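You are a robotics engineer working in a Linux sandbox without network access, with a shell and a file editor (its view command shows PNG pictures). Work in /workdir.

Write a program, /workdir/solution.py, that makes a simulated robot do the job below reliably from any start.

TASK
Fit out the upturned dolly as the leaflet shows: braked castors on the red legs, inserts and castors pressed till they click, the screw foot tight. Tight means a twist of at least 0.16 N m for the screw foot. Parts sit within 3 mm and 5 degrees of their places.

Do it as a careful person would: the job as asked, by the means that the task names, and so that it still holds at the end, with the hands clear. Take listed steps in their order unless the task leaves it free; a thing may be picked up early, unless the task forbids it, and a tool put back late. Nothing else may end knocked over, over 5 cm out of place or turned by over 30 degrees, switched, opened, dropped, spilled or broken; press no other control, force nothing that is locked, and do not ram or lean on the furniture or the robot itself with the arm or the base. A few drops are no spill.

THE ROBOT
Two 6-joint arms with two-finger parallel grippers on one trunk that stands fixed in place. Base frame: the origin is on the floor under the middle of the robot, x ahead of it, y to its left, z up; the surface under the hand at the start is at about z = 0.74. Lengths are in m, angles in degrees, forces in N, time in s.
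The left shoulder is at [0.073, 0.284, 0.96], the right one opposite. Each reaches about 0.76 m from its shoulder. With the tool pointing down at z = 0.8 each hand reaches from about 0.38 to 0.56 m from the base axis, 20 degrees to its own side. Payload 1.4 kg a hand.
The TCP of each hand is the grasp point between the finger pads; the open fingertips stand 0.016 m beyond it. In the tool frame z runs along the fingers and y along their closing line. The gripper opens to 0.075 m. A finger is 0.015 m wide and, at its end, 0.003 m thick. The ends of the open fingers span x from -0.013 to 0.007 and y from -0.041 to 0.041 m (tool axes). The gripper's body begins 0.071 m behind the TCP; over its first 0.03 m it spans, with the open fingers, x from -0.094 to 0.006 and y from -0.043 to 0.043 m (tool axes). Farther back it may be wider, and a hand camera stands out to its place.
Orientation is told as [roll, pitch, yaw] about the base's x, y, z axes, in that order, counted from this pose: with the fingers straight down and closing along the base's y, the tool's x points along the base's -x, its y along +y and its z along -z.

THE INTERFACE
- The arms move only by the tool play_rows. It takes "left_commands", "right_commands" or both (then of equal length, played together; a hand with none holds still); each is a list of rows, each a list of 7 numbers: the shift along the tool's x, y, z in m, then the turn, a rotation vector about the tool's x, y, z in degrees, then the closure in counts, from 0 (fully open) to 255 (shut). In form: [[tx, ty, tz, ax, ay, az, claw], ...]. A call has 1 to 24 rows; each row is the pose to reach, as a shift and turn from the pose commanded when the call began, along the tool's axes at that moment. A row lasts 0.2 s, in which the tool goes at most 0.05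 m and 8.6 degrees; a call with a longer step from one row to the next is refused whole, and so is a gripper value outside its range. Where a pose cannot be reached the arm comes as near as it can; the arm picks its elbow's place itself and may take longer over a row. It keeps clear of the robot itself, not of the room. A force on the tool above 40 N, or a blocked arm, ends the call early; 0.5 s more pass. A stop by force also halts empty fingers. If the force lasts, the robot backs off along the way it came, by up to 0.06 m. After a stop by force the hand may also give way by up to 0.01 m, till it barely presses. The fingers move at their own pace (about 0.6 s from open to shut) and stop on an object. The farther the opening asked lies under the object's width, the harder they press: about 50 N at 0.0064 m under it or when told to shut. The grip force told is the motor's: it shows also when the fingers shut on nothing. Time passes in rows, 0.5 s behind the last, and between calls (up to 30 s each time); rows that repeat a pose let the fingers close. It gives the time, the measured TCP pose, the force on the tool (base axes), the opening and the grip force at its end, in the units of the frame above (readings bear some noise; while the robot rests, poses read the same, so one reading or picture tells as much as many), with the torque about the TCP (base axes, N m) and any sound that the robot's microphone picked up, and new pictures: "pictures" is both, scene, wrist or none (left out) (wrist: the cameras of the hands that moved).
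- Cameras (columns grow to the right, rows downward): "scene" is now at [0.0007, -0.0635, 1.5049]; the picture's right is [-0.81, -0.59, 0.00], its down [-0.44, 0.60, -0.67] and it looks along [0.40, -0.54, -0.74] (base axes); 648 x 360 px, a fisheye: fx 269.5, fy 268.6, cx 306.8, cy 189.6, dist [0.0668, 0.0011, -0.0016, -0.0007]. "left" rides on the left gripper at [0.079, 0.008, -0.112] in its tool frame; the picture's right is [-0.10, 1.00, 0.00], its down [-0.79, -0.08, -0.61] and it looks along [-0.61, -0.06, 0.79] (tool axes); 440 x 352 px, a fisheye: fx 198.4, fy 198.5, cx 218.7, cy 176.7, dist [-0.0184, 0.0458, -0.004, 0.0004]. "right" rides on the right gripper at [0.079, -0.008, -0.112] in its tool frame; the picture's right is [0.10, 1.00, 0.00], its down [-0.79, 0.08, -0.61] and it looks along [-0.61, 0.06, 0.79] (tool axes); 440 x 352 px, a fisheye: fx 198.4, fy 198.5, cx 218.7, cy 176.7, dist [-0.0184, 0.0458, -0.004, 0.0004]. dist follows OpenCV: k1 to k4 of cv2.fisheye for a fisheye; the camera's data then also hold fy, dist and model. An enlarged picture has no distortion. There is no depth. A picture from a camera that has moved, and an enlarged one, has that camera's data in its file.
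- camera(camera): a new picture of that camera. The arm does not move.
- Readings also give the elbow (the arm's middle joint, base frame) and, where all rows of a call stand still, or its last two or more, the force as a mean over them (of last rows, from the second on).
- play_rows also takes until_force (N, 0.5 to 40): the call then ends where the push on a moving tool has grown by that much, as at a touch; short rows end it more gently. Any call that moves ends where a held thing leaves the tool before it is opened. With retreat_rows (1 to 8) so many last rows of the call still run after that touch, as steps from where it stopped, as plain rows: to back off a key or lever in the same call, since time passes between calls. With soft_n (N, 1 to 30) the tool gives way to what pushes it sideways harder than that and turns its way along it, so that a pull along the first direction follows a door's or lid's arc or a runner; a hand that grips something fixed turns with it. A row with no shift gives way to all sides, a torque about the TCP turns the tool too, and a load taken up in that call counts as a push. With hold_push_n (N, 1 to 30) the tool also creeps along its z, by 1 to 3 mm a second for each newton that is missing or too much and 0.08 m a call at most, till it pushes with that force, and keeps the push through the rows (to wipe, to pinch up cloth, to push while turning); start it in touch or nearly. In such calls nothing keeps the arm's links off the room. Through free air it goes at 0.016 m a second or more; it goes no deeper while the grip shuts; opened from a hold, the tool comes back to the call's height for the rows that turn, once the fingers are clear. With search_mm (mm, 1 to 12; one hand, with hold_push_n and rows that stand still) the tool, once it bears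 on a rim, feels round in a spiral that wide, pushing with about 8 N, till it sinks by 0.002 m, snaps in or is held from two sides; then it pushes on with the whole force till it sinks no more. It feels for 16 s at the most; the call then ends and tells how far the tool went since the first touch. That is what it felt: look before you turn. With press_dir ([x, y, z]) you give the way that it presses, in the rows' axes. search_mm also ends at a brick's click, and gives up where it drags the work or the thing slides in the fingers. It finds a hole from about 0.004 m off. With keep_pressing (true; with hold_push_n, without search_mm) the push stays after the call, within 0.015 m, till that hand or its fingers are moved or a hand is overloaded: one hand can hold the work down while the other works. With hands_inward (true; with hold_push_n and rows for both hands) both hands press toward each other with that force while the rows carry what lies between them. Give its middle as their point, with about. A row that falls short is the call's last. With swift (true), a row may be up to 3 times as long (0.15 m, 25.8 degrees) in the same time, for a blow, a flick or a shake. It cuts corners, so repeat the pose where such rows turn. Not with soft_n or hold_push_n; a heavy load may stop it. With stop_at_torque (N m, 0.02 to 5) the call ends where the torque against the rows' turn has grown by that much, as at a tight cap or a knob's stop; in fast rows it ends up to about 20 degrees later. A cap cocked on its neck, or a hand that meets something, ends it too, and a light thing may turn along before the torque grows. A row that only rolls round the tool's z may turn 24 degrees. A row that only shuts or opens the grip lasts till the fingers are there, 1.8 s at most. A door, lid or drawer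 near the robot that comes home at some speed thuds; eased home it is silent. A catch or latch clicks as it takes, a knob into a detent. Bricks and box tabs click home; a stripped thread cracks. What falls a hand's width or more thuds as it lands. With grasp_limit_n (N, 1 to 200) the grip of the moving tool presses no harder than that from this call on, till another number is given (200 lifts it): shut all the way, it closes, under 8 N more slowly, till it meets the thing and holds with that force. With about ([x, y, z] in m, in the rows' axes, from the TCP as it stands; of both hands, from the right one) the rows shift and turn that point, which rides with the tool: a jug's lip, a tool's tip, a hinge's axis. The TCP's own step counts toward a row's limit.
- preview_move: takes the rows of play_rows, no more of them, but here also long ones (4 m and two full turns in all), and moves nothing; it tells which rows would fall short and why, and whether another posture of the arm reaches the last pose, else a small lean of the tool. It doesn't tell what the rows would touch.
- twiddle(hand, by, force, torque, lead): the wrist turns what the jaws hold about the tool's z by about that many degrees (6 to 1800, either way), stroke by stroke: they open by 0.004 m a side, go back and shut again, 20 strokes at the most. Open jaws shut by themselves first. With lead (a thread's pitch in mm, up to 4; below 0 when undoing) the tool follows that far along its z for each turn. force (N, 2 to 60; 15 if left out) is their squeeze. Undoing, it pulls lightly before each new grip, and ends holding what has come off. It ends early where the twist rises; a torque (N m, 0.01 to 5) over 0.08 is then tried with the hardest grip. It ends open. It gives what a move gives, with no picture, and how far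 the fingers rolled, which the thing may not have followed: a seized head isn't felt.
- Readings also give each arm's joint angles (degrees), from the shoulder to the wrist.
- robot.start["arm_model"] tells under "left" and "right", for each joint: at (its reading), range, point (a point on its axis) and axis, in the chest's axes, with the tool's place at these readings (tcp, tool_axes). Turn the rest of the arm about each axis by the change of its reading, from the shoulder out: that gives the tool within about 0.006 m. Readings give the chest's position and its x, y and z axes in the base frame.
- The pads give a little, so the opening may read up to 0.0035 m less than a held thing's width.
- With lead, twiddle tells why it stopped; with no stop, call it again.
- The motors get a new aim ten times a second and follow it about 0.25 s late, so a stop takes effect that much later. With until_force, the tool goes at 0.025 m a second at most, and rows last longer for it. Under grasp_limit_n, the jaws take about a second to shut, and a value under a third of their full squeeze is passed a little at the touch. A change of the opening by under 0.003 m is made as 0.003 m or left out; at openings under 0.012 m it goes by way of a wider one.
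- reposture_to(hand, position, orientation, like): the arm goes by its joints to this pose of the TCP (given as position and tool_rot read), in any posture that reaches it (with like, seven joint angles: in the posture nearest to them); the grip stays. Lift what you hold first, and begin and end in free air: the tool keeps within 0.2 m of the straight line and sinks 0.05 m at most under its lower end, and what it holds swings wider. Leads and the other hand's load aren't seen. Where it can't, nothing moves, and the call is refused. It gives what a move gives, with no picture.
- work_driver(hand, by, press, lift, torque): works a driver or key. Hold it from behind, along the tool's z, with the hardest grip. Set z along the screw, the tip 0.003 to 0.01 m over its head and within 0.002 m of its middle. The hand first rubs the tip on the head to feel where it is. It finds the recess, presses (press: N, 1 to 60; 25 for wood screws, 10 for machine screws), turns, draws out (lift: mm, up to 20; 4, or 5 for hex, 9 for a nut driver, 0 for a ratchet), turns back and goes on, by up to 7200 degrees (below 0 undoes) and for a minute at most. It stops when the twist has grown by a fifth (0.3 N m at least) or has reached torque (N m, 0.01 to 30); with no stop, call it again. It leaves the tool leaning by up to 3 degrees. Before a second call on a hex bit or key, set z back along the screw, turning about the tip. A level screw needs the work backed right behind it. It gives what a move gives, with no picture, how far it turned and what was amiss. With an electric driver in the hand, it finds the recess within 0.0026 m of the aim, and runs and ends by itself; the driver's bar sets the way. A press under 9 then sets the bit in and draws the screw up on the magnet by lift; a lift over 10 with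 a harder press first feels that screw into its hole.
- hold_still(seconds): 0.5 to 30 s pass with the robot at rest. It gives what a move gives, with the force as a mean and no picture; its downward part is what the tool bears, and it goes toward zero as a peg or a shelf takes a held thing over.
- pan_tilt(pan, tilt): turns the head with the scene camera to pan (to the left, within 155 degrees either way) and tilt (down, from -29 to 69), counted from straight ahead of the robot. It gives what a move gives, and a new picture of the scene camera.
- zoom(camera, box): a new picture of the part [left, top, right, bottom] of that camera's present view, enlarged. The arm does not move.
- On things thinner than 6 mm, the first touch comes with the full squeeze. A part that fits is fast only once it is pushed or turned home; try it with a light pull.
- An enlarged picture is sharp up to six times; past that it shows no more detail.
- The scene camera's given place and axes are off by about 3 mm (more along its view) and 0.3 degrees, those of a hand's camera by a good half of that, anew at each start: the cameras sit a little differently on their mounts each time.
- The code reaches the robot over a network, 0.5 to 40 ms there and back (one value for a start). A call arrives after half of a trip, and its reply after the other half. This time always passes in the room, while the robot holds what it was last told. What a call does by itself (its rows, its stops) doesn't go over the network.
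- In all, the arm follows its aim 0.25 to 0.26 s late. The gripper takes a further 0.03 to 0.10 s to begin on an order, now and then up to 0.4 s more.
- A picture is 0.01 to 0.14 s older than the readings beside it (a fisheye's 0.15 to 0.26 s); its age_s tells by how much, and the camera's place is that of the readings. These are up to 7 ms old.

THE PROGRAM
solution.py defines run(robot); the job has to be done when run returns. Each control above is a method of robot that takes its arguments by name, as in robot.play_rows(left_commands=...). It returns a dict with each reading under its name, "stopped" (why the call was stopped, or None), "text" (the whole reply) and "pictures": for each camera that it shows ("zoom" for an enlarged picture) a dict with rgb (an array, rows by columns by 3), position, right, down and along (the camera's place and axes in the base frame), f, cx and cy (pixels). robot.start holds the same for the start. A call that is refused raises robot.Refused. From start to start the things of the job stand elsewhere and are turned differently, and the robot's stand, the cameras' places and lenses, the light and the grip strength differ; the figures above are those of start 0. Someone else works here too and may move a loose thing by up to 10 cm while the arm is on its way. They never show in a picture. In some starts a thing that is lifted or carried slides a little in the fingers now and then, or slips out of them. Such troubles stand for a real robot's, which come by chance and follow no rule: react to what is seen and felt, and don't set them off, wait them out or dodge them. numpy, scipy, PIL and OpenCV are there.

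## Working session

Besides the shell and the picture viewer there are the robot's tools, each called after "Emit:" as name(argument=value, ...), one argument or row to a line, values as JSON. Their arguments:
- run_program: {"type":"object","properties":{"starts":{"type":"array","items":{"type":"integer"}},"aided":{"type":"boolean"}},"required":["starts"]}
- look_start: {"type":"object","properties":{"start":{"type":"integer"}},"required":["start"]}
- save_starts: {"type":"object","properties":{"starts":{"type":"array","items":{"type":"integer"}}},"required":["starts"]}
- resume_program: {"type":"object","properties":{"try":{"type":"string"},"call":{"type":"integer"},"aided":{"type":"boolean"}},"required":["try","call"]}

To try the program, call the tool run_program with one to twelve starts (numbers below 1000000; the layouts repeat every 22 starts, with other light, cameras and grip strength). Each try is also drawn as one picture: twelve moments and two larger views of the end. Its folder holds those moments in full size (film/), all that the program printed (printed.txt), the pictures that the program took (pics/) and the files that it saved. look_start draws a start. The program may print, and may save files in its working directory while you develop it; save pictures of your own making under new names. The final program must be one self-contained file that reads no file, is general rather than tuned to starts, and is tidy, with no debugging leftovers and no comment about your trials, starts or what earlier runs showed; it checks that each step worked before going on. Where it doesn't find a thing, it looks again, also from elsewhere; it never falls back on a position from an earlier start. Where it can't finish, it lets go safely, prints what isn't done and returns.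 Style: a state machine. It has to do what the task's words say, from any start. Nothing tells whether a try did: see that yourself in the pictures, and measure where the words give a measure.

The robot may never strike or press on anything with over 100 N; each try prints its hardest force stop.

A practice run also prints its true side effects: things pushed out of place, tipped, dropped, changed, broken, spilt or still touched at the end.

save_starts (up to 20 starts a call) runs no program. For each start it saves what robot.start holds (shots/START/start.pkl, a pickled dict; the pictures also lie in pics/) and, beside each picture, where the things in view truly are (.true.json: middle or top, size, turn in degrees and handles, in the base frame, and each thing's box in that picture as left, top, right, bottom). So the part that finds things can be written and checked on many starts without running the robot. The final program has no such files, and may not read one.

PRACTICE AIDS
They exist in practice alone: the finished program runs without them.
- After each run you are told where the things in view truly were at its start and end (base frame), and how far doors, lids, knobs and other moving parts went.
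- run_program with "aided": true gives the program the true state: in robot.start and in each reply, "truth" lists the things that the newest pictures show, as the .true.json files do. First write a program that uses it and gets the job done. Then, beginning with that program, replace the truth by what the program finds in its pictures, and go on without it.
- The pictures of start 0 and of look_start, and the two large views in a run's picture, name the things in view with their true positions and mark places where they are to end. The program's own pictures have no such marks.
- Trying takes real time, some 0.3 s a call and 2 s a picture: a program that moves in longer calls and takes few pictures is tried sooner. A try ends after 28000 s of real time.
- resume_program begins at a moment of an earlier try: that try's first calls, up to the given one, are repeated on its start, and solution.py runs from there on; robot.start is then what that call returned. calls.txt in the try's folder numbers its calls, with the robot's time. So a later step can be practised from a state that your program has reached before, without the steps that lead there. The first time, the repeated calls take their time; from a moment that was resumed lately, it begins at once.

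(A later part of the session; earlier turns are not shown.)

```bash
cd /workdir; cat src/j_job.py
```

```text
# ---------------------------------------------------------------- the job

State = enum.Enum("State", "SURVEY CALIBRATE SEARCH CHOOSE LOOK GRASP SLIDE CARRY LAY LEAVE INSERT PLUG PRESS SCREW "
                           "TIGHTEN RELEASE CHECK POKE RECOVER FINISH END")

HEAD_TURNS = ((-42, 58), (-25, 62), (-58, 55))
PARKING = ((200, -640, 1000, -65, 20), (200, 30, 1000, 65, 20))    # x, y, z in mm, yaw and tilt
# Where the hand looks at the dolly from to calibrate itself: x, y, z in mm, yaw, tilt and roll in the dolly's frame.
CALIBRATION_POSES = ((0, -30, 190, 90, 0, 0), (-30, 0, 170, 10, 5, 0), (70, 30, 160, 100, 20, 0),
                     (40, 0, 170, 170, 0, 8), (-20, 30, 150, 60, 10, -10))
# Spots on the table, in mm in the dolly's frame, that the hand's camera searches.
SEARCH_SPOTS = ((280, 0), (-300, 0), (-400, 90), (-400, -90), (320, 130), (320, -110), (0, -150), (0, 0), (0, 150))
PRESS_FORCES = (17, 22, 27, 31)    # N, tried in turn till the part clicks
RING_FITTING_GRIP = 7              # N, light enough to leave the ring's hole in shape
WAGGLE = np.array([(0.2 * np.cos(k * np.pi / 2), 0.2 * np.sin(k * np.pi / 2), -1) for k in (0, 1, 2, 3)] + [-Z])
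THREAD, PITCH = 0.009, 0.0015      # length and pitch of the foot's thread
TIGHT = 0.33                       # N m as the motors tell it, which is well over 0.16 N m at the foot
SURVEYS = 6                        # most looks with the head camera
PATIENCE = 14                      # rounds without a newly filled seat before giving up


def along(T, distance):
    """A pose moved out along its own z, the axis of a seat."""
    return T @ shift(z=distance)


class Job:
    """The state machine: each state is a method of that name, which gives the next state."""

    def __init__(self, robot):
        self.robot, self.hand = robot, Hand(robot)
        self.arm, self.bench = self.hand.arm, Bench(self.hand.arm.chest)
        self.eyes = Eyes(self.hand, self.bench)
        self.home, self.move, self.spots, self.looks = None, None, [], []
        self.surveys = self.rounds = self.misses = self.strokes = self.pokes = 0
        self.astray = False

    def run(self):
        state = State.SURVEY
        while state is not State.END:
            state = self.step(state)

    def step(self, state):
        try:
            return getattr(self, state.name.lower())()
        except (Trouble, self.robot.Refused) as trouble:
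            print(f"{state.name.lower()}: {trouble}")
            self.rounds += 1
            self.astray |= isinstance(trouble, Astray)
            return State.RECOVER if self.rounds <= PATIENCE else State.FINISH

    # ------------------------------------------------------------ getting to know the table

    def survey(self):
        """Parks the left arm and finds the dolly, the leaflet, the rack and the parts with the head camera."""
        if self.surveys == 0:
            left = Arm(self.robot, "left")
            left.anchor()
            left.play(eased(left.aim, joint_angles(inverse(left.base) @ hand_pose(300, 380, 970))))
            self.arm.anchor()
        else:
            self.hand.travel(hand_pose(*PARKING[self.surveys % 2]), self.bench.space())
        views = self.eyes.scene_views(*HEAD_TURNS[self.surveys % len(HEAD_TURNS)])
        self.surveys, self.astray = self.surveys + 1, False
        self.eyes.find_fixtures(views)
        if not all(self.bench.of(kind) for kind in (DOLLY, LEAFLET, RACK)) and self.surveys < len(HEAD_TURNS):
            return State.SURVEY
        if self.bench.dolly is None:
            return State.FINISH
        for view in views[2:]:
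            self.eyes.find_parts(view, False)
        return State.CALIBRATE if self.home is None else State.SEARCH

    def calibrate(self):
        """Learns the errors of the arm and of its camera from views of the dolly and of the open fingers."""
        views = []
        for numbers in CALIBRATION_POSES:
            T = self.bench.dolly.T @ hand_pose(*numbers)
            if self.hand.room(T) > 3 and self.bench.space().clearance(T[None], self.hand.balls())[0] > MARGIN:
                self.hand.travel(T, self.bench.space())
                views.append((self.arm.q, self.hand.zoom(carry(self.hand.tool(), (0.02, 0, 0.06)), 0.15)))
        if len(views) < 3:
            raise Trouble("too few places to see the dolly from")
        self.hand.find_fingers([view for _, view in views])
        for q, view in views:
            self.eyes.find_dolly(view, q)
        self.home = self.bench.dolly.T
        self.plan_search(carry(self.home, X))
        return State.SEARCH

    def search(self):
        """Looks with the hand's camera at every doubtful part, and over the table till none is missing."""
        doubtful = [part for part in self.bench.loose() if not part.sure]
        if not self.eyes.any_missing():
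            return State.CHOOSE
        if doubtful:
            part = nearest_first(doubtful, self.hand.tool()[:3, 3])[0]
            self.look_over(part.middle(), 0.2)
            part.sure = True
        elif self.spots:
            self.look_over(self.spots.pop(0), 0.17)
        elif self.surveys < SURVEYS:
            self.eyes.upset.update(kind for kind in PARTS if self.eyes.missing(kind))
            self.plan_search(self.hand.tool()[:3, 3])
            return State.SURVEY
        else:
            return State.CHOOSE
        return State.SEARCH

    def look_over(self, point, radius):
        """Looks at a place, from a side that it has not lately been seen from."""
        earlier = [T for place, T in self.looks if np.linalg.norm(place - point) < 0.02]
        poses = self.hand.viewpoints(point, 0.19, self.bench.space())
        for T in sorted(poses, key=lambda T: sum(apart(T, other)[1] < 50 for other in earlier))[:1]:
            self.looks.append((point, T))
            self.hand.travel(T, self.bench.space())
            self.eyes.refresh(self.hand.zoom(point, radius))

    def plan_search(self, near):
        spots = [carry(self.home, np.array([x, y, 10]) * MM) for x, y in SEARCH_SPOTS]
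        self.spots = sorted(spots, key=lambda spot: np.linalg.norm(spot - near))

    def lose(self, *parts):
        """Forgets where some parts are, to search for them from there outward."""
        self.bench.forget(parts)
        self.eyes.upset.add(parts[0].kind)
        self.plan_search(parts[0].middle())
        self.spots[:0] = [np.r_[parts[0].middle()[:2], TABLE + 0.01]] * (3 if parts[0].kind.head else 1)
        return State.SEARCH

    def choose(self):
        """Decides what to do next toward the first step of the leaflet that is not done."""
        seats = next(([seat for seat in step if not seat.done] for step in self.bench.steps
                      if not all(seat.done for seat in step)), None)
        self.rounds += 1
        self.misses = 0
        if seats is None or self.rounds > PATIENCE:
            return State.FINISH
        if self.astray:
            return State.SURVEY
        for seat in seats:
            if seat.part is not None:
                self.move = Move(0, seat.part, None, None, seat)
                return State.CHECK
        parts = self.bench.loose(seats[0].kind)
        if not parts:
            return State.FINISH
        self.move = next_move(self.hand, self.bench, seats, self.home)
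        if self.move is None:
            self.rounds += 3
            return self.lose(*parts)
        return State.LOOK

    # ------------------------------------------------------------ taking and laying down

    def look(self):
        """Brings the open hand before the part and measures where it lies."""
        hand, move, part = self.hand, self.move, self.move.part
        hand.reach_for(part.T @ move.grip @ shift(z=-STAND_OFF), move.width + PLAY, self.bench.space())
        if part is self.bench.dolly:
            self.eyes.find_dolly(hand.zoom(carry(hand.tool(), (0, 0, STAND_OFF)), 0.12))
            return State.GRASP
        fit = self.eyes.relocate(part, hand.zoom(part.middle(), part.kind.radius + 0.035), 22)
        if fit is None or not fit.good(part.kind.likeness - 0.05):
            return self.lose(part)
        distance, angle = apart(part.T @ move.grip, fit.T @ move.grip)
        part.T = fit.T
        return State.GRASP if distance < 0.008 and angle < 8 else State.CHOOSE

    def grasp(self):
        """Closes the fingers on the part and lifts it."""
        hand, move, part = self.hand, self.move, self.move.part
        part.tries.append((part.T @ move.grip)[:3, 1])
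        part.sure = False
        hand.glide(part.T @ move.grip @ shift(z=-0.014))
        if part is not self.bench.dolly:
            if not self.eyes.trim(part, hand.zoom(part.middle(), part.kind.radius + 0.015)):
                raise Trouble(f"the {part.kind.name} is no longer before the fingers")
        T = part.T @ move.grip
        hand.settle(T, 0.8 * MM)
        off = (inverse(T) @ hand.tool())[:3, 3]
        if np.linalg.norm(off) > 3 * MM:
            raise Trouble(f"the fingers do not get round the {part.kind.name}")
        hand.fingers(0, part.kind.squeeze)
        if move.seat is None and move.place is None and self.arm.width > 0.013:
            move.width = self.arm.width + PAD_GIVE
        if not hand.has(move.width):
            raise Trouble(f"the fingers have missed the {part.kind.name}")
        part.sure, part.tries = True, []
        if part is self.bench.dolly:
            return State.SLIDE
        self.bench.forget([part])
        hand.part, hand.hold, hand.span = part, shift(-off[0], 0, -off[2]) @ inverse(move.grip), move.width
        way, part.way, part.propped = part.way, UPWARD, False
        for step in way[1:]:
            hand.glide(pose(step) @ T, 0.007)
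        return State.CARRY

    def slide(self):
        """Draws the dolly along the table by its crossbar."""
        hand, dolly = self.hand, self.bench.dolly
        start = hand.tool()
        goal, lead = self.move.place @ inverse(dolly.T) @ start, np.zeros(3)
        hand.creep(line_between(start, goal, 0.003))
        for _ in range(5):
            short = (goal[:3, 3] - hand.tool()[:3, 3]) * (1, 1, 0)
            if np.linalg.norm(short) < 2 * MM or np.linalg.norm(lead) > 0.03:
                break
            hand.creep(line_between(pose(lead) @ goal, pose(lead + 0.8 * short) @ goal, 0.003))
            lead = lead + 0.8 * short
        hand.model.put_dolly(pose(hand.tool()[:3, 3] - start[:3, 3]) @ dolly.T, 3, 1.5)
        self.bench.move_dolly(hand.model.dolly())
        hand.let_go(self.move.width + PLAY)
        self.eyes.find_dolly(hand.zoom(carry(hand.tool(), (0, 0, STAND_OFF)), 0.12))
        return State.CHOOSE

    def carry(self):
        """Takes the part to just before its goal, and measures it and the dolly in one picture."""
        hand, kind = self.hand, self.hand.part.kind
        if self.astray or self.misses > (8 if kind.head else 3):
            self.move.seat = self.move.place = None
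        for _ in range(3):
            move = self.move = Planner(hand, self.bench).onward(self.move)
            if move is None:
                self.move = Move(0, hand.part, None, hand.span)
                raise Trouble(f"no way to put the {kind.name} anywhere")
            before = pose(way_out(kind, move.place)[-1] if move.seat else UPWARD[-1]) @ move.place
            hand.travel(before @ inverse(hand.hold), self.bench.space())
            if kind is RING and move.seat:
                hand.fingers(0, RING_FITTING_GRIP)
            if not hand.has(hand.span):
                raise Trouble(f"the {kind.name} has left the fingers")
            view, hold = hand.zoom(carry(before, kind.middle), 0.08 if move.seat else 0.04), hand.hold
            self.eyes.find_load(view)
            distance, angle = apart(hold, hand.hold)
            if distance < 2.5 * MM and angle < 4:
                break
        if move.seat is None:
            return State.LAY
        move.place = self.seat_as_seen(view)
        return State.PLUG if kind is BUFFER else State.INSERT

    def seat_as_seen(self, view):
        on_dolly = inverse(self.bench.dolly.T) @ self.move.place
        return self.eyes.find_dolly(view) @ on_dolly

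    def lay(self):
        """Sets the part down on the table."""
        hand = self.hand
        T = self.move.place @ inverse(hand.hold)
        hand.glide(shift(z=0.006) @ T)
        hand.creep(line_between(shift(z=0.006) @ T, shift(z=-0.002) @ T, 0.0015))
        return State.LEAVE

    def leave(self):
        """Lets go of a part on the table or in a stand; one that is bound to topple has to be found anew."""
        part, move = self.hand.load(), self.move
        part.T = pose((part.T[:3, 3] - move.place[:3, 3]) * (1, 1, 0)) @ move.place
        self.bench.things.append(part)
        self.hand.let_go(move.width + PLAY)
        return State.CHOOSE if move.seat or askew(part.kind, part.T) < 1 else self.lose(part)

    # ------------------------------------------------------------ fitting

    def gap(self):
        """How far the held part still is from home, along its seat's axis."""
        return (inverse(self.move.place) @ self.hand.load().T)[2, 3]

    def ease_in(self, place, goal, stride):
        """Leads the held part along its seat's axis to a gap of goal, stride by stride; where it sticks, pushes harder
        and waggles the push. Tells whether it has gone well in."""
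        hand, kind, force = self.hand, self.hand.part.kind, 0.0
        self.arm.clicked = False
        while self.gap() > goal + 0.003 and force <= kind.nudge:
            gap = self.gap()
            ahead = max(gap - stride, goal)
            poses = np.array([along(place, np.interp(k, (-1, 2), (gap, ahead))) for k in range(len(WAGGLE))])
            hand.creep(poses @ inverse(hand.hold), poses[:, :3, 3], force * WAGGLE @ place[:3, :3].T)
            gone = (gap - self.gap()) / (gap - ahead)
            force = force + kind.nudge / 4 if gone < 0.35 else force / 2 if gone > 1.2 else force
        return self.gap() < 0.6 * kind.depth

    def insert(self):
        """Leads a part down into its seat; after misses it is tried a little to one side."""
        hand, kind = self.hand, self.hand.part.kind
        aside = turn(Z, 135 * self.misses) @ shift(0.0015) @ turn(Z, -135 * self.misses) if self.misses > 1 else I
        place = self.move.place @ aside
        hand.settle(along(place, kind.depth + 0.004) @ inverse(hand.hold), 0.6 * MM)
        if not self.ease_in(place, THREAD - 0.001 if kind is FOOT else 0, 0.007):
            return self.draw_back(place)
        if kind is FOOT:
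            self.strokes = 0
            self.hand_over(self.gap())
            return State.RELEASE if lean(hand.tool()) > 8 else State.SCREW
        return State.PRESS if self.move.seat.where else State.LEAVE

    def plug(self):
        """Feels for the table with the buffer, which sets its height, and pushes it into the rail."""
        hand, move, tool = self.hand, self.move, inverse(self.hand.hold)
        hand.glide(shift(z=0.003) @ along(move.place, BUFFER.depth + 0.007) @ tool)
        move.place = self.seat_as_seen(hand.zoom(along(move.place, -0.02)[:3, 3], 0.08))
        before = along(move.place, BUFFER.depth + 0.006)
        hand.creep(np.array([before @ tool] * 4), before[:3, 3], -3.5 * Z)
        height = np.clip(hand.load().T[2, 3] - before[2, 3], -0.002, 0.002)
        aside = np.cross(Z, before[:3, 2]) * (0, 0, 1.3, -1.3)[self.misses % 4] * MM
        move.place = pose(aside + Z * height) @ move.place
        hand.settle(shift(z=0.001) @ along(move.place, BUFFER.depth + 0.004) @ tool, 0.7 * MM)
        return State.PRESS if self.ease_in(move.place, 0, 0.0045) else self.draw_back(move.place)

    def draw_back(self, place):
        """Takes a part that has not gone in off its seat, for another try."""
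        tool, clear = inverse(self.hand.hold), self.hand.part.kind.depth + 0.009
        self.hand.creep(line_between(along(place, self.gap()) @ tool, along(place, clear) @ tool, 0.003))
        self.misses += 1
        return State.CARRY

    def push_home(self, tool):
        """Pushes along the seat's axis with the tool at a pose: lightly, or harder and harder till it clicks."""
        seat, place = self.move.seat, self.move.place
        for force in PRESS_FORCES if seat.kind.clicks else (seat.kind.nudge,):
            if not self.arm.clicked:
                self.hand.creep(np.array([tool] * 4), place[:3, 3], -force * place[:3, 2])
        seat.fast |= self.arm.clicked

    def press(self):
        self.push_home(self.move.place @ inverse(self.hand.hold))
        self.hand_over(self.gap())
        return State.RELEASE

    def hand_over(self, gap):
        """Counts the held part as one on the dolly from now on."""
        part, seat = self.hand.part, self.move.seat
        part.T = self.bench.dolly.T @ along(seat.T, gap if part.kind is FOOT or gap > 0.003 else 0)
        part.seat, seat.part, self.hand.part, self.pokes = seat, part, None, 0
        self.bench.things.append(part)

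    def release(self):
        self.hand.let_go(self.move.width + PLAY)
        return State.CHECK

    def knob_grips(self, start, end, step):
        """Poses of the tool on the foot's knob as it is screwed in from one yaw of the hand to another."""
        place = self.move.part.T[:3, 3]
        return np.array([pose(place + Z * PITCH * min(yaw - start, 0) / 360) @ turn(Z, yaw) @ FOOT.grips[0]
                         for yaw in np.linspace(start, end, int(abs(end - start) / step) + 2)[1:]])

    def hand_yaw(self):
        bearing = np.arctan2(*(self.move.part.T[:3, 3] - self.arm.base[:3, 3])[1::-1]) / DEG
        return bearing + wrap(heading(self.hand.tool() @ pose(axes=FLIPPED)) - bearing), bearing

    def screw(self):
        """One stroke with a grip so light that the fingers slip once the foot bears; then a look at its height."""
        hand, seat, foot = self.hand, self.move.seat, self.move.part
        yaw, bearing = self.hand_yaw()
        if not hand.has(FOOT.widths[0]):
            hand.play(hand.joints(self.knob_grips(yaw, bearing + 100, 7.8)) + hand.bias)
            hand.fingers(0, 12)
            yaw = bearing + 100
        hand.creep(self.knob_grips(yaw, bearing - 100, 7), foot.T[:3, 3], -2 * Z)
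        twist, before = self.arm.twist, (inverse(self.bench.dolly.T @ seat.T) @ foot.T)[2, 3]
        hand.fingers(FOOT.widths[0] + PLAY)
        T = self.eyes.seated(seat, hand.zoom(carry(foot.T, Z * 0.02), 0.07))
        self.strokes += 1
        if T is None or self.strokes > 20:
            raise Trouble("the foot does not screw in")
        foot.T = self.bench.dolly.T @ along(seat.T, T[2, 3])
        bears = T[2, 3] < 0.9 * MM and (twist > 0.13 or before - T[2, 3] < 0.35 * MM)
        return State.TIGHTEN if bears else State.SCREW

    def tighten(self):
        """Turns on with a firm grip, a degree at a time, till the twist is high enough."""
        hand = self.hand
        yaw, bearing = self.hand_yaw()
        hand.play(hand.joints(self.knob_grips(yaw, bearing, 7.8)) + hand.bias)
        hand.settle(self.knob_grips(bearing, bearing, 1)[0], 0.8 * MM)
        hand.fingers(0, 32)
        for T in self.knob_grips(bearing, bearing - 16, 1):
            hand.creep(np.array([T, T]))
            if self.arm.twist > TIGHT:
                self.move.seat.fast = True
                return State.RELEASE
        hand.fingers(FOOT.widths[0] + PLAY)
        return State.SCREW

    # ------------------------------------------------------------ checking and mending

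    def check(self):
        """Looks whether the part sits where it should, and whether it has clicked or is tight."""
        hand, seat = self.hand, self.move.seat
        part, kind = seat.part, seat.kind
        for look in range(3):
            if look or kind is BUFFER or np.linalg.norm(hand.tool()[:3, 3] - part.middle()) > 0.12:
                hand.travel(self.eyes.viewpoint_for(part), self.bench.space())
            T = self.eyes.seated(seat, hand.zoom(part.middle(), 0.08))
            if T is not None and not (seat.fast and np.linalg.norm(T[:3, 3]) > 4 * MM):
                break
        if T is None:
            seat.fast = False
            seat.part, seat.done = None, False
            return self.lose(part)
        part.T = self.bench.dolly.T @ seat.T @ T
        gap, angle = max(T[2, 3], 0), apart(I, T @ turn(Z, -heading(T)))[1]
        distance = np.linalg.norm((*T[:2, 3], gap))
        if kind.clicks or kind is FOOT:
            seat.done = seat.fast and distance < 4 * MM
        else:
            seat.done = distance < (2.2 + 0.3 * self.pokes) * MM and angle < 4.5
        if seat.done:
            self.rounds, self.looks = 0, []
            return State.CHOOSE
        if kind is FOOT and angle < 8:
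            hand.reach_for(along(self.knob_grips(0, 0, 1)[0], -STAND_OFF), FOOT.widths[0] + PLAY, self.bench.space())
            hand.glide(self.knob_grips(0, 0, 1)[0])
            self.move.width, self.strokes = FOOT.widths[0], 0
            return State.SCREW
        if self.pokes < 3 and angle < 10 and gap < kind.depth + (0.001 if kind is BUFFER else -0.002):
            return State.POKE
        seat.part = part.seat = None
        part.propped, part.way = True, way_out(kind, self.bench.dolly.T @ seat.T, gap)
        return State.CHOOSE

    def poke(self):
        """Pushes a part that is not quite home with the fingertips."""
        hand, self.pokes = self.hand, self.pokes + 1
        move = Planner(hand, self.bench).poking(self.move.seat)
        if move is None:
            raise Trouble(f"no room to push the {self.move.seat.kind.name} home")
        self.move, self.arm.clicked = move, False
        gap, way = max((inverse(move.place) @ move.part.T)[2, 3], 0), way_out(move.part.kind, move.place)
        hand.reach_for(pose(way[2]) @ move.place @ move.grip, move.width, self.bench.space())
        hand.glide(pose(way[1]) @ move.place @ move.grip)
        hand.settle(along(move.place, gap + 0.004) @ move.grip, 0.8 * MM)
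        hand.creep(line_between(along(move.place, gap + 0.004) @ move.grip, move.place @ move.grip, 0.0015))
        self.push_home(move.place @ move.grip)
        move.part.T = move.place
        hand.creep(np.array([move.place @ move.grip] * 2))
        for step in way[1:]:
            hand.glide(pose(step) @ move.place @ move.grip)
        return State.CHECK

    def recover(self):
        """After a mishap: goes on with a part that is still held, or else frees the hand and looks anew."""
        hand = self.hand
        self.arm.note(self.robot.hold_still(seconds=1.0))
        hand.relax()
        move = self.move
        if hand.part is not None and hand.has(hand.span):
            depth = hand.part.kind.depth
            if move.seat and move.place is not None and apart(move.place, hand.load().T)[0] < depth + 0.003:
                hand.glide(along(move.place, depth + 0.007) @ inverse(hand.hold), 0.004)
            hand.rise(self.bench.space())
            return State.CARRY
        if hand.part is not None and self.misses and move.seat in self.bench.seats():
            self.hand_over(move.seat.kind.depth / 2)
        dropped, hand.part = hand.part and hand.load(), None
        hand.fingers(self.arm.width + PLAY)
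        hand.rise(self.bench.space())
        if dropped:
            return self.lose(dropped)
        return State.SURVEY if self.home is None or self.astray else State.SEARCH

    def finish(self):
        """Lets go of whatever is still held, takes the hand clear and tells what is not done."""
        hand = self.hand
        try:
            if hand.part is not None:
                move = Planner(hand, self.bench).onward(Move(0, hand.part, None, hand.span))
                if move is not None:
                    self.move = move
                    hand.travel(pose(UPWARD[-1]) @ move.place @ inverse(hand.hold), self.bench.space())
                    self.lay()
                    self.leave()
            hand.rise(self.bench.space())
            hand.travel(hand_pose(*PARKING[0]), self.bench.space())
        except (Trouble, self.robot.Refused) as trouble:
            print(f"finish: {trouble}")
        undone = [f"{seat.kind.name} at the {seat.where}" for seat in self.bench.seats() if not seat.done]
        print("Not done: " + ", ".join(undone) if undone else "The dolly is fitted out.")
        return State.END


def run(robot):
    Job(robot).run()
```

```bash
cd /workdir; cat src/h_plan.py; cat src/g_hand.py
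```

```text
# ---------------------------------------------------------------- choosing grips and places

PLAY = 0.013        # by which the open fingers are wider than the part
MOST_LEAN = 53      # degrees that the tool may be off pointing down
SLIDES = (15, 25, 33, 41)    # millimetres by which the dolly may be drawn away from the rack
SIGHT = np.array([(*np.multiply((79, -8, -172), k) + (0, 0, 5), 6) for k in np.linspace(0.15, 0.7, 9)]) * MM
LANES = Kind("lanes", None, None,
             [box((RAIL_END, RAIL_END + 70), (-26, 26), (0, 40), turn(Z, end) @ at(y=y))
              for end in (0, 180) for y in (-RAIL_Y, RAIL_Y)])


def way_out(kind, T, gap=0.0):
    """Shifts that take a part out of its seat at T, from a gap on, and then to where it can be seen in the hand."""
    out = T[:3, 2] * max(kind.depth + 0.007 - gap, 0.015)
    return np.array([out / 2, out, out + Z * (0.006 if T[2, 2] > 0.5 else 0.045)])


class Move:
    """A part, the grip to take it by, and its goal: a seat, or else a pose on the table."""

    def __init__(self, cost, part, grip, width, seat=None, place=None):
        self.cost, self.part, self.grip, self.width, self.seat, self.place = cost, part, grip, width, seat, place


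def lean(poses):
    """Degrees by which tools are off pointing straight down."""
    return np.arccos(np.clip(-poses[..., 2, 2], -1, 1)) / DEG


def askew(kind, T):
    """Degrees by which a part at T is off the nearest way in which it can rest."""
    ups = np.array([(rest @ other)[2, :3] for rest in kind.rests for other in kind.turns])
    return np.arccos(np.clip((T[..., 2, :3] @ ups.T).max(-1), -1, 1)) / DEG


def nearest_first(things, points):
    return sorted(things, key=lambda thing: np.linalg.norm(thing.middle() - points, axis=-1).min())


def repeats(part, tools):
    """How often a grip with much the same closing line as each of these has failed on the part."""
    return sum(np.abs(tools[:, :3, 1] @ line) > 0.85 for line in part.tries)


def best_grip(costs, part, seat=None, place=None):
    k = costs.argmin()
    return Move(costs[k], part, part.kind.grips[k], part.kind.widths[k], seat, place)


def cheapest(moves):
    return min((move for move in moves if move and np.isfinite(move.cost)), key=lambda move: move.cost, default=None)


class Planner:
    """Weighs the ways to handle the parts as things stand; an impossible way costs infinitely much."""

    def __init__(self, hand, bench, *ignored):
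        self.hand, self.bench, self.ignored = hand, bench, ignored
        self.least = 1.5 * MM if hand.part is None else -0.3 * MM    # room asked for round the fingertips
        self.spaces = functools.lru_cache(None)(self._spaces)

    def _spaces(self, part):
        """Apart from the part in hand: the dolly with its parts and the table, and all the rest."""
        work = self.bench.work()
        rest = [thing for thing in self.bench.things if thing not in (part, *work, *self.ignored)]
        return Space([thing for thing in work if thing is not part]), Space(rest, table=False)

    def effort(self, tools, widths, way, part=None):
        """The cost of taking or leaving a part with the tool at each of these poses."""
        work, others = self.spaces(part)
        cost = np.full(len(tools), np.inf)
        for width in np.unique(widths):
            which = np.flatnonzero((widths == width) & (lean(tools) < MOST_LEAN))
            poses = np.array([tools[which] @ shift(z=-back) for back in (0, 0.02, STAND_OFF)]
                             + [pose(step) @ tools[which] for step in (0 * Z, *way)])
            room = self.hand.room(poses).min(0)
            which, poses, room = which[room > 3], poses[:, room > 3], room[room > 3]
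            if len(which) == 0:
                continue
            gap, touch = np.ones((2, len(which)))
            for group, balls in ((poses[:3], hand_balls(width + PLAY)), (poses[3:], hand_balls(width))):
                tips, flat = balls[:, 2] > -0.025, group.reshape(-1, 4, 4)
                free = np.minimum(others.clearance(flat, balls), work.clearance(flat, balls[~tips]))
                gap = np.minimum(gap, free.reshape(group.shape[:2]).min(0))
                touch = np.minimum(touch, work.clearance(flat, balls[tips]).reshape(group.shape[:2]).min(0))
            total = lean(tools[which]) + 2.0 * np.maximum(12 - room, 0) + 0.7 * np.maximum(12 - gap / MM, 0) ** 2
            cost[which] = np.where((gap > 2 * MM) & (touch > self.least), total, np.inf)
        return cost

    def taking(self, part, T=None, grips=slice(None)):
        """The cost of each grip on a part where it lies, or if it lay at T."""
        tools = (part.T if T is None else T) @ part.kind.grips[grips]
        unseen = np.any([space.clearance(tools, SIGHT) < 0 for space in self.spaces(part)], axis=0)
        way, failed = (part.way, repeats(part, tools)) if T is None else (UPWARD, 0)
        return self.effort(tools, part.kind.widths[grips], way, part) + 40 * unseen + 35 * failed

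    def seating(self, seat, grips, widths, part=None):
        """The cost of each grip at a seat, for each turn of the part that fits there."""
        kind, T = seat.kind, self.bench.dolly.T @ seat.T
        way = way_out(kind, T)
        gaps = self.spaces(part)[1].clearance(np.array([pose(step) @ T for step in way]), kind.balls())
        tools = (T @ kind.turns[:, None] @ grips).reshape(-1, 4, 4)
        cost = self.effort(tools, np.tile(widths, len(kind.turns)), way, part) + 2 * lean(tools) * (kind is not BUFFER)
        return cost.reshape(len(kind.turns), -1) + (np.inf if gaps.min() < 3 * MM else 0)

    def fitting(self, part, seat):
        return self.seating(seat, part.kind.grips, part.kind.widths, part).min(0)

    def goals(self, part, seats):
        """The seats with the cost of each grip there; a fallen castor can also be stood in one, to be taken anew."""
        goals = [(seat, self.fitting(part, seat)) for seat in seats]
        if part.kind in (PLAIN, BRAKED) and part.T[2, 2] < 0.9:
            for (seat, cost), yaw in itertools.product(list(goals), range(30, 360, 30)):
                stand = Seat(part.kind, seat.T @ turn(Z, yaw))
                later = (self.taking(part, self.bench.dolly.T @ stand.T) + cost).min()
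                goals.append((stand, self.fitting(part, stand) + later + 40))
        return goals

    def direct(self, part, seats):
        """The best way to take a part straight to one of the seats."""
        taking = self.taking(part)
        return cheapest(best_grip(taking + cost, part, seat) for seat, cost in self.goals(part, seats))

    def places(self, part):
        """Places on the table that are free for a part and well within reach, the best first."""
        dolly = self.bench.dolly.T
        spots = np.array([shift(x, y, TABLE) for x in np.arange(0.22, 0.5, 0.025)
                          for y in np.arange(-0.76, 0.05, 0.025)])
        kept = [Thing(LANES, dolly)] + [Thing(DOLLY, dolly @ at(x)) for x in SLIDES[1::2]]
        ball = np.array([[0, 0, 0.01, part.kind.radius]])
        free = np.minimum(self.bench.space(part, table=False).clearance(spots, ball) - 0.008,
                          Space(kept, table=False).clearance(spots, ball))
        reach = np.linalg.norm(spots[:, :2, 3] - self.hand.arm.base[:2, 3], axis=1)
        rank = np.abs(reach - 0.39) - 3 * free + 0.2 * np.linalg.norm(spots[:, :3, 3] - part.middle(), axis=1)
        return spots[np.argsort(rank)[free[np.argsort(rank)] > 0][:12]]

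    def laying(self, part, T, grips, widths):
        """The cost of each grip for laying a part down at T, for each of its turns."""
        tools = (T @ part.kind.turns[:, None] @ grips).reshape(-1, 4, 4)
        return self.effort(tools, np.tile(widths, len(part.kind.turns)), UPWARD, part).reshape(len(part.kind.turns), -1)

    def best_place(self, part, grips, widths, costs, onward):
        """Cost, grip and pose for laying a part where it is easy to take again; onward is each grip's later cost."""
        kind, again = part.kind, np.flatnonzero(np.isfinite(onward))
        best = (np.inf, 0, None)
        for rest in kind.rests[:2] if len(again) else ():
            if not np.any(lean(rest @ kind.turns[:, None] @ grips) < MOST_LEAN):
                continue
            centred = pose(-carry(rest, kind.middle) * (1, 1, 0)) @ rest
            for tried, spot in enumerate(self.places(part)):
                for T in (spot @ turn(Z, yaw) @ centred for yaw in range(0, 360, 30)):
                    later = (self.taking(part, T, again) + onward[again]).min()
                    if later + costs.min() < best[0]:
                        cost = self.laying(part, T, grips, widths) + costs + later
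                        way, grip = np.unravel_index(cost.argmin(), cost.shape)
                        best = min(best, (cost.min(), grip, T @ kind.turns[way]), key=lambda entry: entry[0])
                if tried >= 2 and np.isfinite(best[0]):
                    break
            if np.isfinite(best[0]):
                break
        return best

    def any_place(self, move):
        """Where the held part can be set down if not level: as near to a rest as the hand can hold it, or else low."""
        hand, kind = self.hand, self.hand.part.kind
        tools = np.array([hand_pose(0, 0, 0, yaw, tilt, roll) for yaw in range(0, 360, 30)
                          for tilt in range(-20, 51, 10) for roll in (-20, 0, 20)])
        lowest = np.min([(balls[:, :3] @ tools[:, 2, :3].T - balls[:, 3:]).min(0)
                         for balls in (hand.balls(), hand_balls(move.width + PLAY))], 0)
        middles = tools[:, :3, :3] @ carry(hand.hold, kind.middle)
        tools[:, :3, 3] = -np.c_[middles[:, :2], lowest - 1.5 * MM]
        awkward = 3 * askew(kind, tools @ hand.hold)
        for spot in self.places(hand.part):
            cost = self.effort(spot @ tools, np.full(len(tools), move.width), UPWARD) + awkward
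            if np.isfinite(cost.min()):
                place = spot @ tools[cost.argmin()] @ hand.hold
                return Move(cost.min(), hand.part, inverse(hand.hold), move.width, place=place)
        return None

    def by_the_table(self, part, seats):
        """The best way to lay a part down so that it can go to one of the seats; with no seats, just aside."""
        kind, taking = part.kind, self.taking(part)
        first = np.argsort(taking)[:min(np.isfinite(taking).sum(), 6)]
        onward = np.min([cost for _, cost in self.goals(part, seats)], 0) if seats else np.zeros(len(taking))
        cost, grip, T = self.best_place(part, kind.grips[first], kind.widths[first], taking[first], onward)
        if T is None:
            return None
        return Move(cost + 40, part, kind.grips[first[grip]], kind.widths[first[grip]], place=T)

    def fishing(self, part):
        """A way to lift a part by its top, however it lies; it may turn as the fingers close, and has no goal yet."""
        points = carry(part.T, part.kind.points)
        top = pose(np.r_[part.middle()[:2], points[:, 2].max() - 0.012])
        tools = np.array([pinch(top @ turn(Z, yaw), tilt) for yaw in range(0, 360, 15) for tilt in (0, 15, 30, 45)])
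        widths = np.minimum(np.ptp(points @ tools[:, :3, 1].T, axis=0).round(3) - 0.006, OPENING - PLAY)
        cost = self.effort(tools, widths, part.way, part) + 4 * widths / MM + 35 * repeats(part, tools)
        return cheapest([Move(cost.min(), part, inverse(part.T) @ tools[cost.argmin()], widths[cost.argmin()])])

    def onward(self, move):
        """Where the held part can go, held as it is: to its seat or place if possible, or else to a free place."""
        part, grips, widths = self.hand.part, inverse(self.hand.hold)[None], np.array([round(self.hand.arm.width, 3)])
        if move.seat is not None:
            cost = self.seating(move.seat, grips, widths)[:, 0]
            goal = self.bench.dolly.T @ move.seat.T @ part.kind.turns[cost.argmin()]
            if np.isfinite(cost.min()):
                return Move(cost.min(), part, grips[0], move.width, move.seat, goal)
        elif move.place is not None and np.isfinite(self.laying(part, move.place, grips, widths)[0, 0]):
            return move
        cost, _, T = self.best_place(part, grips, widths, np.zeros(1), np.zeros(len(part.kind.grips)))
        return cheapest([Move(cost, part, grips[0], move.width, place=T)]) or self.any_place(move)

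    def poking(self, seat):
        """The best way to push a part home with the fingertips."""
        kind, T = seat.kind, self.bench.dolly.T @ seat.T
        cost = self.effort(T @ kind.pokes, kind.poke_widths, way_out(kind, T), seat.part)
        k = cost.argmin()
        return cheapest([Move(cost[k], seat.part, kind.pokes[k], kind.poke_widths[k], seat, T)])

    def best_move(self, parts, seats):
        move = cheapest(self.direct(part, seats) for part in parts)
        if move is None or move.cost > 70:
            return cheapest([move] + [self.by_the_table(part, seats) for part in parts])
        return move

    def aside(self, things, near):
        """A move that takes one of the things out of the way, the one nearest to some points first."""
        for thing in nearest_first(things, near):
            move = self.by_the_table(thing, []) or self.fishing(thing)
            if move is not None:
                return move
        return None


def seat_cost(planner, seats):
    return max(planner.seating(seat, seat.kind.grips, seat.kind.widths).min() for seat in seats)


def room_needed(hand, bench, seats, start):
    """Where to slide the dolly, at most to the last of SLIDES from its start, to free the seats; None if not at all."""
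    here, small = bench.dolly.T, bench.loose(BUFFER, INSERT, RING)
    gone = (inverse(start) @ here)[0, 3] / MM
    options = [(seat_cost(Planner(hand, bench, *small), seats) - 15, None)]
    for x in SLIDES:
        if x > gone + 8:
            bench.move_dolly(here @ at(x - gone))
            if not in_the_way(bench, bench.dolly.T, bench.of(LEAFLET) + bench.of(RACK)):
                options.append((seat_cost(Planner(hand, bench, *small), seats) + 0.3 * x, bench.dolly.T))
    bench.move_dolly(here)
    return min(options, key=lambda option: option[0])[1]


def in_the_way(bench, goal, things):
    """The things that the dolly would run into on its way to the goal."""
    way = np.array([bench.dolly.T] + list(line_between(bench.dolly.T, goal, 0.01))) @ inverse(bench.dolly.T)
    swept = Space([Thing(thing.kind, T @ thing.T) for T in way for thing in bench.work()], table=False)
    return [thing for thing in things if swept.clearance(thing.T[None], thing.kind.balls())[0] < 6 * MM]


def next_move(hand, bench, seats, home):
    """The next thing to do toward filling the open seats of a step, or None; home is where the dolly first stood."""
    kind, planner = seats[0].kind, Planner(hand, bench)
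    targets = np.array([(bench.dolly.T @ seat.T)[:3, 3] for seat in seats])
    if kind is BUFFER and len(seats) == 2 and seats[0].T[0, 3] < 0:
        goal = room_needed(hand, bench, seats, home)
        if goal is not None:
            obstacles = in_the_way(bench, goal, bench.loose())
            if obstacles:
                return planner.aside(obstacles, targets)
            return cheapest([best_grip(planner.taking(bench.dolly), bench.dolly, place=goal)])
    parts = bench.loose(kind)
    move = planner.best_move(parts, seats)
    if move is None or move.cost > 160:
        near = np.r_[targets, [part.middle() for part in parts]]
        for thing in nearest_first(bench.loose(BUFFER, INSERT, RING), targets):
            if np.sort(np.linalg.norm(thing.middle() - near, axis=1))[int(thing in parts)] < 0.17:
                freed = Planner(hand, bench, thing).best_move([part for part in parts if part is not thing], seats)
                if freed is not None and (move is None or freed.cost < move.cost - 60):
                    clearing = planner.aside([thing], near)
                    if clearing is not None:
                        return clearing
    return move or cheapest(planner.fishing(part) for part in parts)


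# ---------------------------------------------------------------- the working hand

MARGIN = 0.014       # room kept round the hand on its way
STAND_OFF = 0.05     # from where the hand looks at a part before it takes it
PAD_GIVE = 0.0015    # by which the opening reads less than a held thing's width


class Trouble(Exception):
    """A step did not go as it should."""


class Astray(Trouble):
    """The table is no longer as it was found."""


def hand_pose(x, y, z, yaw=0, tilt=0, roll=0):
    """The pose of the tool at a place in mm, turned from pointing straight down."""
    return at(x, y, z) @ turn(Z, yaw) @ turn(Y, -tilt) @ turn(X, roll) @ pose(axes=FLIPPED)


def eased(a, b):
    """Joint aims from a to b that start and end gently."""
    count = int(np.abs((b - a) * (1.4, 1.4, 1.2, 1, 1, 1)).max() / 5.2) + 2
    return list(a + (b - a) * (1 - np.cos(np.linspace(0, np.pi, count + 1)[1:, None])) / 2)


def line_between(A, B, step):
    """Poses on the straight way from A to B, at most step metres and 6 degrees apart."""
    move = to_step(inverse(A) @ B)
    count = int(max(np.linalg.norm(move[:3]) / step, np.linalg.norm(move[3:]) / DEG / 6)) + 1
    return np.array([A @ to_pose(move * k / count) for k in range(1, count + 1)])


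def zoom_on(robot, name, picture, camera, point, radius):
    """An enlarged picture of a ball in space, from a camera at a pose whose lens is that of the picture."""
    view = View(picture, camera)
    distance = np.linalg.norm(point - camera[:3, 3])
    half = min(max(view.focal[0] * np.arctan(radius / distance), 37), view.size.min() / 2)
    middle = np.clip(view.pixels(np.asarray(point)), half, view.size - half)
    return robot.zoom(camera=name, box=[int(v) for v in np.r_[middle - half, middle + half]])["pictures"]["zoom"]


class Hand:
    """The right hand with its camera, moved by where it truly is."""

    def __init__(self, robot):
        self.robot, self.arm = robot, Arm(robot, "right")
        self.model = Calibration(self.arm)
        self.part = self.hold = None    # what it holds, and that part's pose in the tool's frame
        self.span = 0.0                 # the held part's width between the pads
        self.bias = np.zeros(6)         # what the aims have to add for the joints to rest where they should
        self.trunk = Space([Thing(TRUNK, self.arm.chest)], table=False)
        self.chance = np.random.default_rng(0)

    def tool(self):
        return self.model.tool()

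    def solids(self):
        return hand_solids(self.tool(), self.arm.width)

    def balls(self):
        balls = hand_balls(round(self.arm.width, 3))
        return balls if self.part is None else np.r_[balls, self.part.kind.balls(self.hold)]

    def load(self):
        """The held part, where it is now."""
        self.part.T = self.tool() @ self.hold
        return self.part

    def has(self, span):
        """Whether the fingers have stopped on something of about that width."""
        return -0.006 < self.arm.width + PAD_GIVE - span < 0.004

    def load_shape(self):
        """The held part's shape as the grip squashes it."""
        kind = self.part.kind
        ratio = min((self.arm.width + PAD_GIVE) / self.span, 1.0)
        return kind.shape.squashed(self.hold[1, :3], ratio) if kind.soft else kind.shape

    def zoom(self, point, radius):
        lens = self.robot.start["pictures"]["right"]
        picture = zoom_on(self.robot, "right", lens, self.model.camera(), point, radius)
        return View(picture, self.model.camera())

    def room(self, poses):
        """Degrees left to the joints' limits, or millimetres to the trunk as the robot's own guard reckons them."""
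        q = self.model.joints(poses)
        room = joint_room(q).reshape(-1)
        read = self.arm.base @ link_poses(q.reshape(-1, 6)[room > 0])[-1]
        balls = hand_balls(OPENING) * (1, 1, 1, 0.6)
        room[room > 0] = np.minimum(room[room > 0], self.trunk.clearance(read, balls) / MM)
        return room.reshape(q.shape[:-1])

    def joints(self, poses):
        q = self.model.joints(poses)
        if np.min(joint_room(q)) < min(0.5, joint_room(self.arm.aim) - 0.5):
            raise Trouble("a pose is out of reach")
        return q

    def play(self, aims, **options):
        self.arm.play(aims, **options)
        hindrance = self.arm.hindrance
        if hindrance:
            self.arm.anchor()
            raise Trouble(f"the arm was stopped ({hindrance})")

    def relax(self):
        """Stops pushing on whatever the hand touches."""
        self.play(list(np.linspace(self.arm.aim, self.arm.q + self.bias, 3)[1:]))

    def fingers(self, opening, limit=200):
        self.arm.claw = float(255 * (1 - min(opening, OPENING) / OPENING))
        self.play([self.arm.aim] * (4 if limit == 200 else 7), grasp_limit_n=limit)

    def line_to(self, T, step):
        return self.joints(line_between(self.model.tool(self.arm.aim - self.bias), T, step)) + self.bias

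    def glide(self, T, step=0.01):
        """Moves the tool along a straight line, and lets it come to rest."""
        aims = list(self.line_to(T, step))
        self.play(aims + 2 * aims[-1:])

    def settle(self, T, within=0.4 * MM):
        """Glides to a pose in free air and works off what the joints' friction and sag leave."""
        q, way = self.joints(T), list(self.line_to(T, 0.01))
        for attempt in range(7):
            self.play(way + shaken(q + self.bias))
            way = []
            if apart(self.tool(), T)[0] < within + 0.15 * MM * attempt:
                break
            self.bias = np.clip(self.bias + 0.3 * (q - self.arm.q), -2 * FRICTION, 2 * FRICTION)

    def creep(self, poses, point=None, force=0):
        """Goes through poses with a tremor that frees the joints, and presses at a point with a force."""
        q = self.joints(poses)
        if point is not None:
            q = q + SERVO_GIVE * joint_torques(self.model.links(q), point, force)
        self.play(q + self.bias + TREMOR * (-1) ** np.arange(len(q))[:, None])

    def route(self, goal, space):
        """Corners of a way through joint space to the goal that keeps clear of everything, or None."""
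        start, balls = self.arm.aim, self.balls()
        ends = self.model.tool(np.array([start, goal]))
        end_room = space.clearance(ends, balls)
        for attempt in range(400):
            lifts = self.chance.normal(0, (0.3, 1, 0.7, 0.7, 0.2, 0.5), (2, 6)) * min(attempt / 3 + 4, 22)
            lifts[:, 1] = -np.abs(lifts[:, 1])
            detour = [(start + goal) / 2 + lifts[0]] if attempt % 3 == 1 else [start + lifts[0], goal + lifts[1]]
            corners = [start, *detour, goal] if attempt else [start, goal]
            path = np.vstack([np.linspace(a, b, int(np.abs(b - a).max() / 1.5) + 2)
                              for a, b in zip(corners, corners[1:])])
            if joint_room(path).min() < min(2, *joint_room(path[[0, -1]])):
                continue
            tools = self.model.tool(path)
            gone = np.linalg.norm(tools[:, None, :3, 3] - ends[:, :3, 3], axis=-1)
            if np.all(space.clearance(tools, balls) >= np.minimum((end_room + 0.25 * gone).min(1) - MM, MARGIN)):
                return corners
        return None

    def travel(self, goal, space):
        """Takes the hand to a pose, or to joint angles, round whatever stands in the way."""
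        corners = self.route(self.joints(goal) if goal.ndim == 2 else goal, space)
        if corners is None:
            raise Trouble("no free way for the hand")
        aims = [q for a, b in zip(corners, corners[1:]) for q in eased(a, b)]
        self.play(aims + 2 * aims[-1:])
        if np.abs(self.arm.q - self.arm.aim).max() > 4:
            raise Trouble("something holds the arm back")

    def reach_for(self, T, opening, space):
        """Travels to a pose, to stand there with that opening; the fingers stay the narrower way meanwhile."""
        if opening < self.arm.width:
            self.fingers(opening)
        self.travel(T, space)
        if opening > self.arm.width + 2 * MM:
            self.fingers(opening)

    def reachable(self, A, B):
        """The farthest pose on the straight way from A to B that the arm can follow."""
        way = np.concatenate([[A], line_between(A, B, 0.005)])
        return way[np.cumprod(self.room(way[1:]) > 1).sum()]

    def let_go(self, opening):
        """Stops pushing, opens the fingers and draws them back along their length."""
        T, self.part = self.tool(), None
        self.relax()
        self.fingers(opening)
        self.glide(self.reachable(T, T @ shift(z=-STAND_OFF)))

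    def rise(self, space):
        """Lifts the hand out from among the things, straight up or back along the fingers."""
        T = self.tool()
        if space.clearance(T[None], self.balls())[0] < MARGIN:
            goals = [self.reachable(T, pose(STAND_OFF * way) @ T) for way in (-T[:3, 2], Z)]
            self.glide(max(goals, key=lambda goal: space.clearance(line_between(T, goal, 0.012), self.balls()).mean()))

    def viewpoints(self, point, distance, space):
        """Free poses from which the camera faces a point, the most comfortable first."""
        bearing = np.arctan2(*(point - self.arm.base[:3, 3])[1::-1]) / DEG
        swings, tilts, shares = (0, -25, 25, -55, 55, -85, 85), (0, 10, 20, 30, 40, -10, -20), (1, 0.8, 0.6)
        options = sorted(itertools.product(swings, tilts, shares),
                         key=lambda option: abs(option[0]) / 2 + abs(option[1]) + 70 * (1 - option[2]))
        poses = np.array([pose(point) @ turn(Z, bearing) @ turn(Y, -tilt) @ turn(Z, swing)
                          @ pose(axes=FLIPPED) @ shift(-0.02, 0, -distance * share) for swing, tilt, share in options])
        poses = poses[self.room(poses) > 5]
        return poses[space.clearance(poses, self.balls()) > MARGIN]

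    def find_fingers(self, views):
        """Corrects the camera's given place on the hand by where the wide open fingers show in its views."""
        lever = adjoint(self.arm.mount)
        prior = np.linalg.inv(lever @ np.linalg.inv(belief(2.0, 0.15)) @ lever.T)
        fit = fit_shape(FINGERS, I, [view.taken_from(self.arm.mount) for view in views], prior, (5, 3, 2, 1, 0.7))
        if fit.good(0.45, 60):
            self.arm.mount = inverse(fit.T) @ self.arm.mount
```

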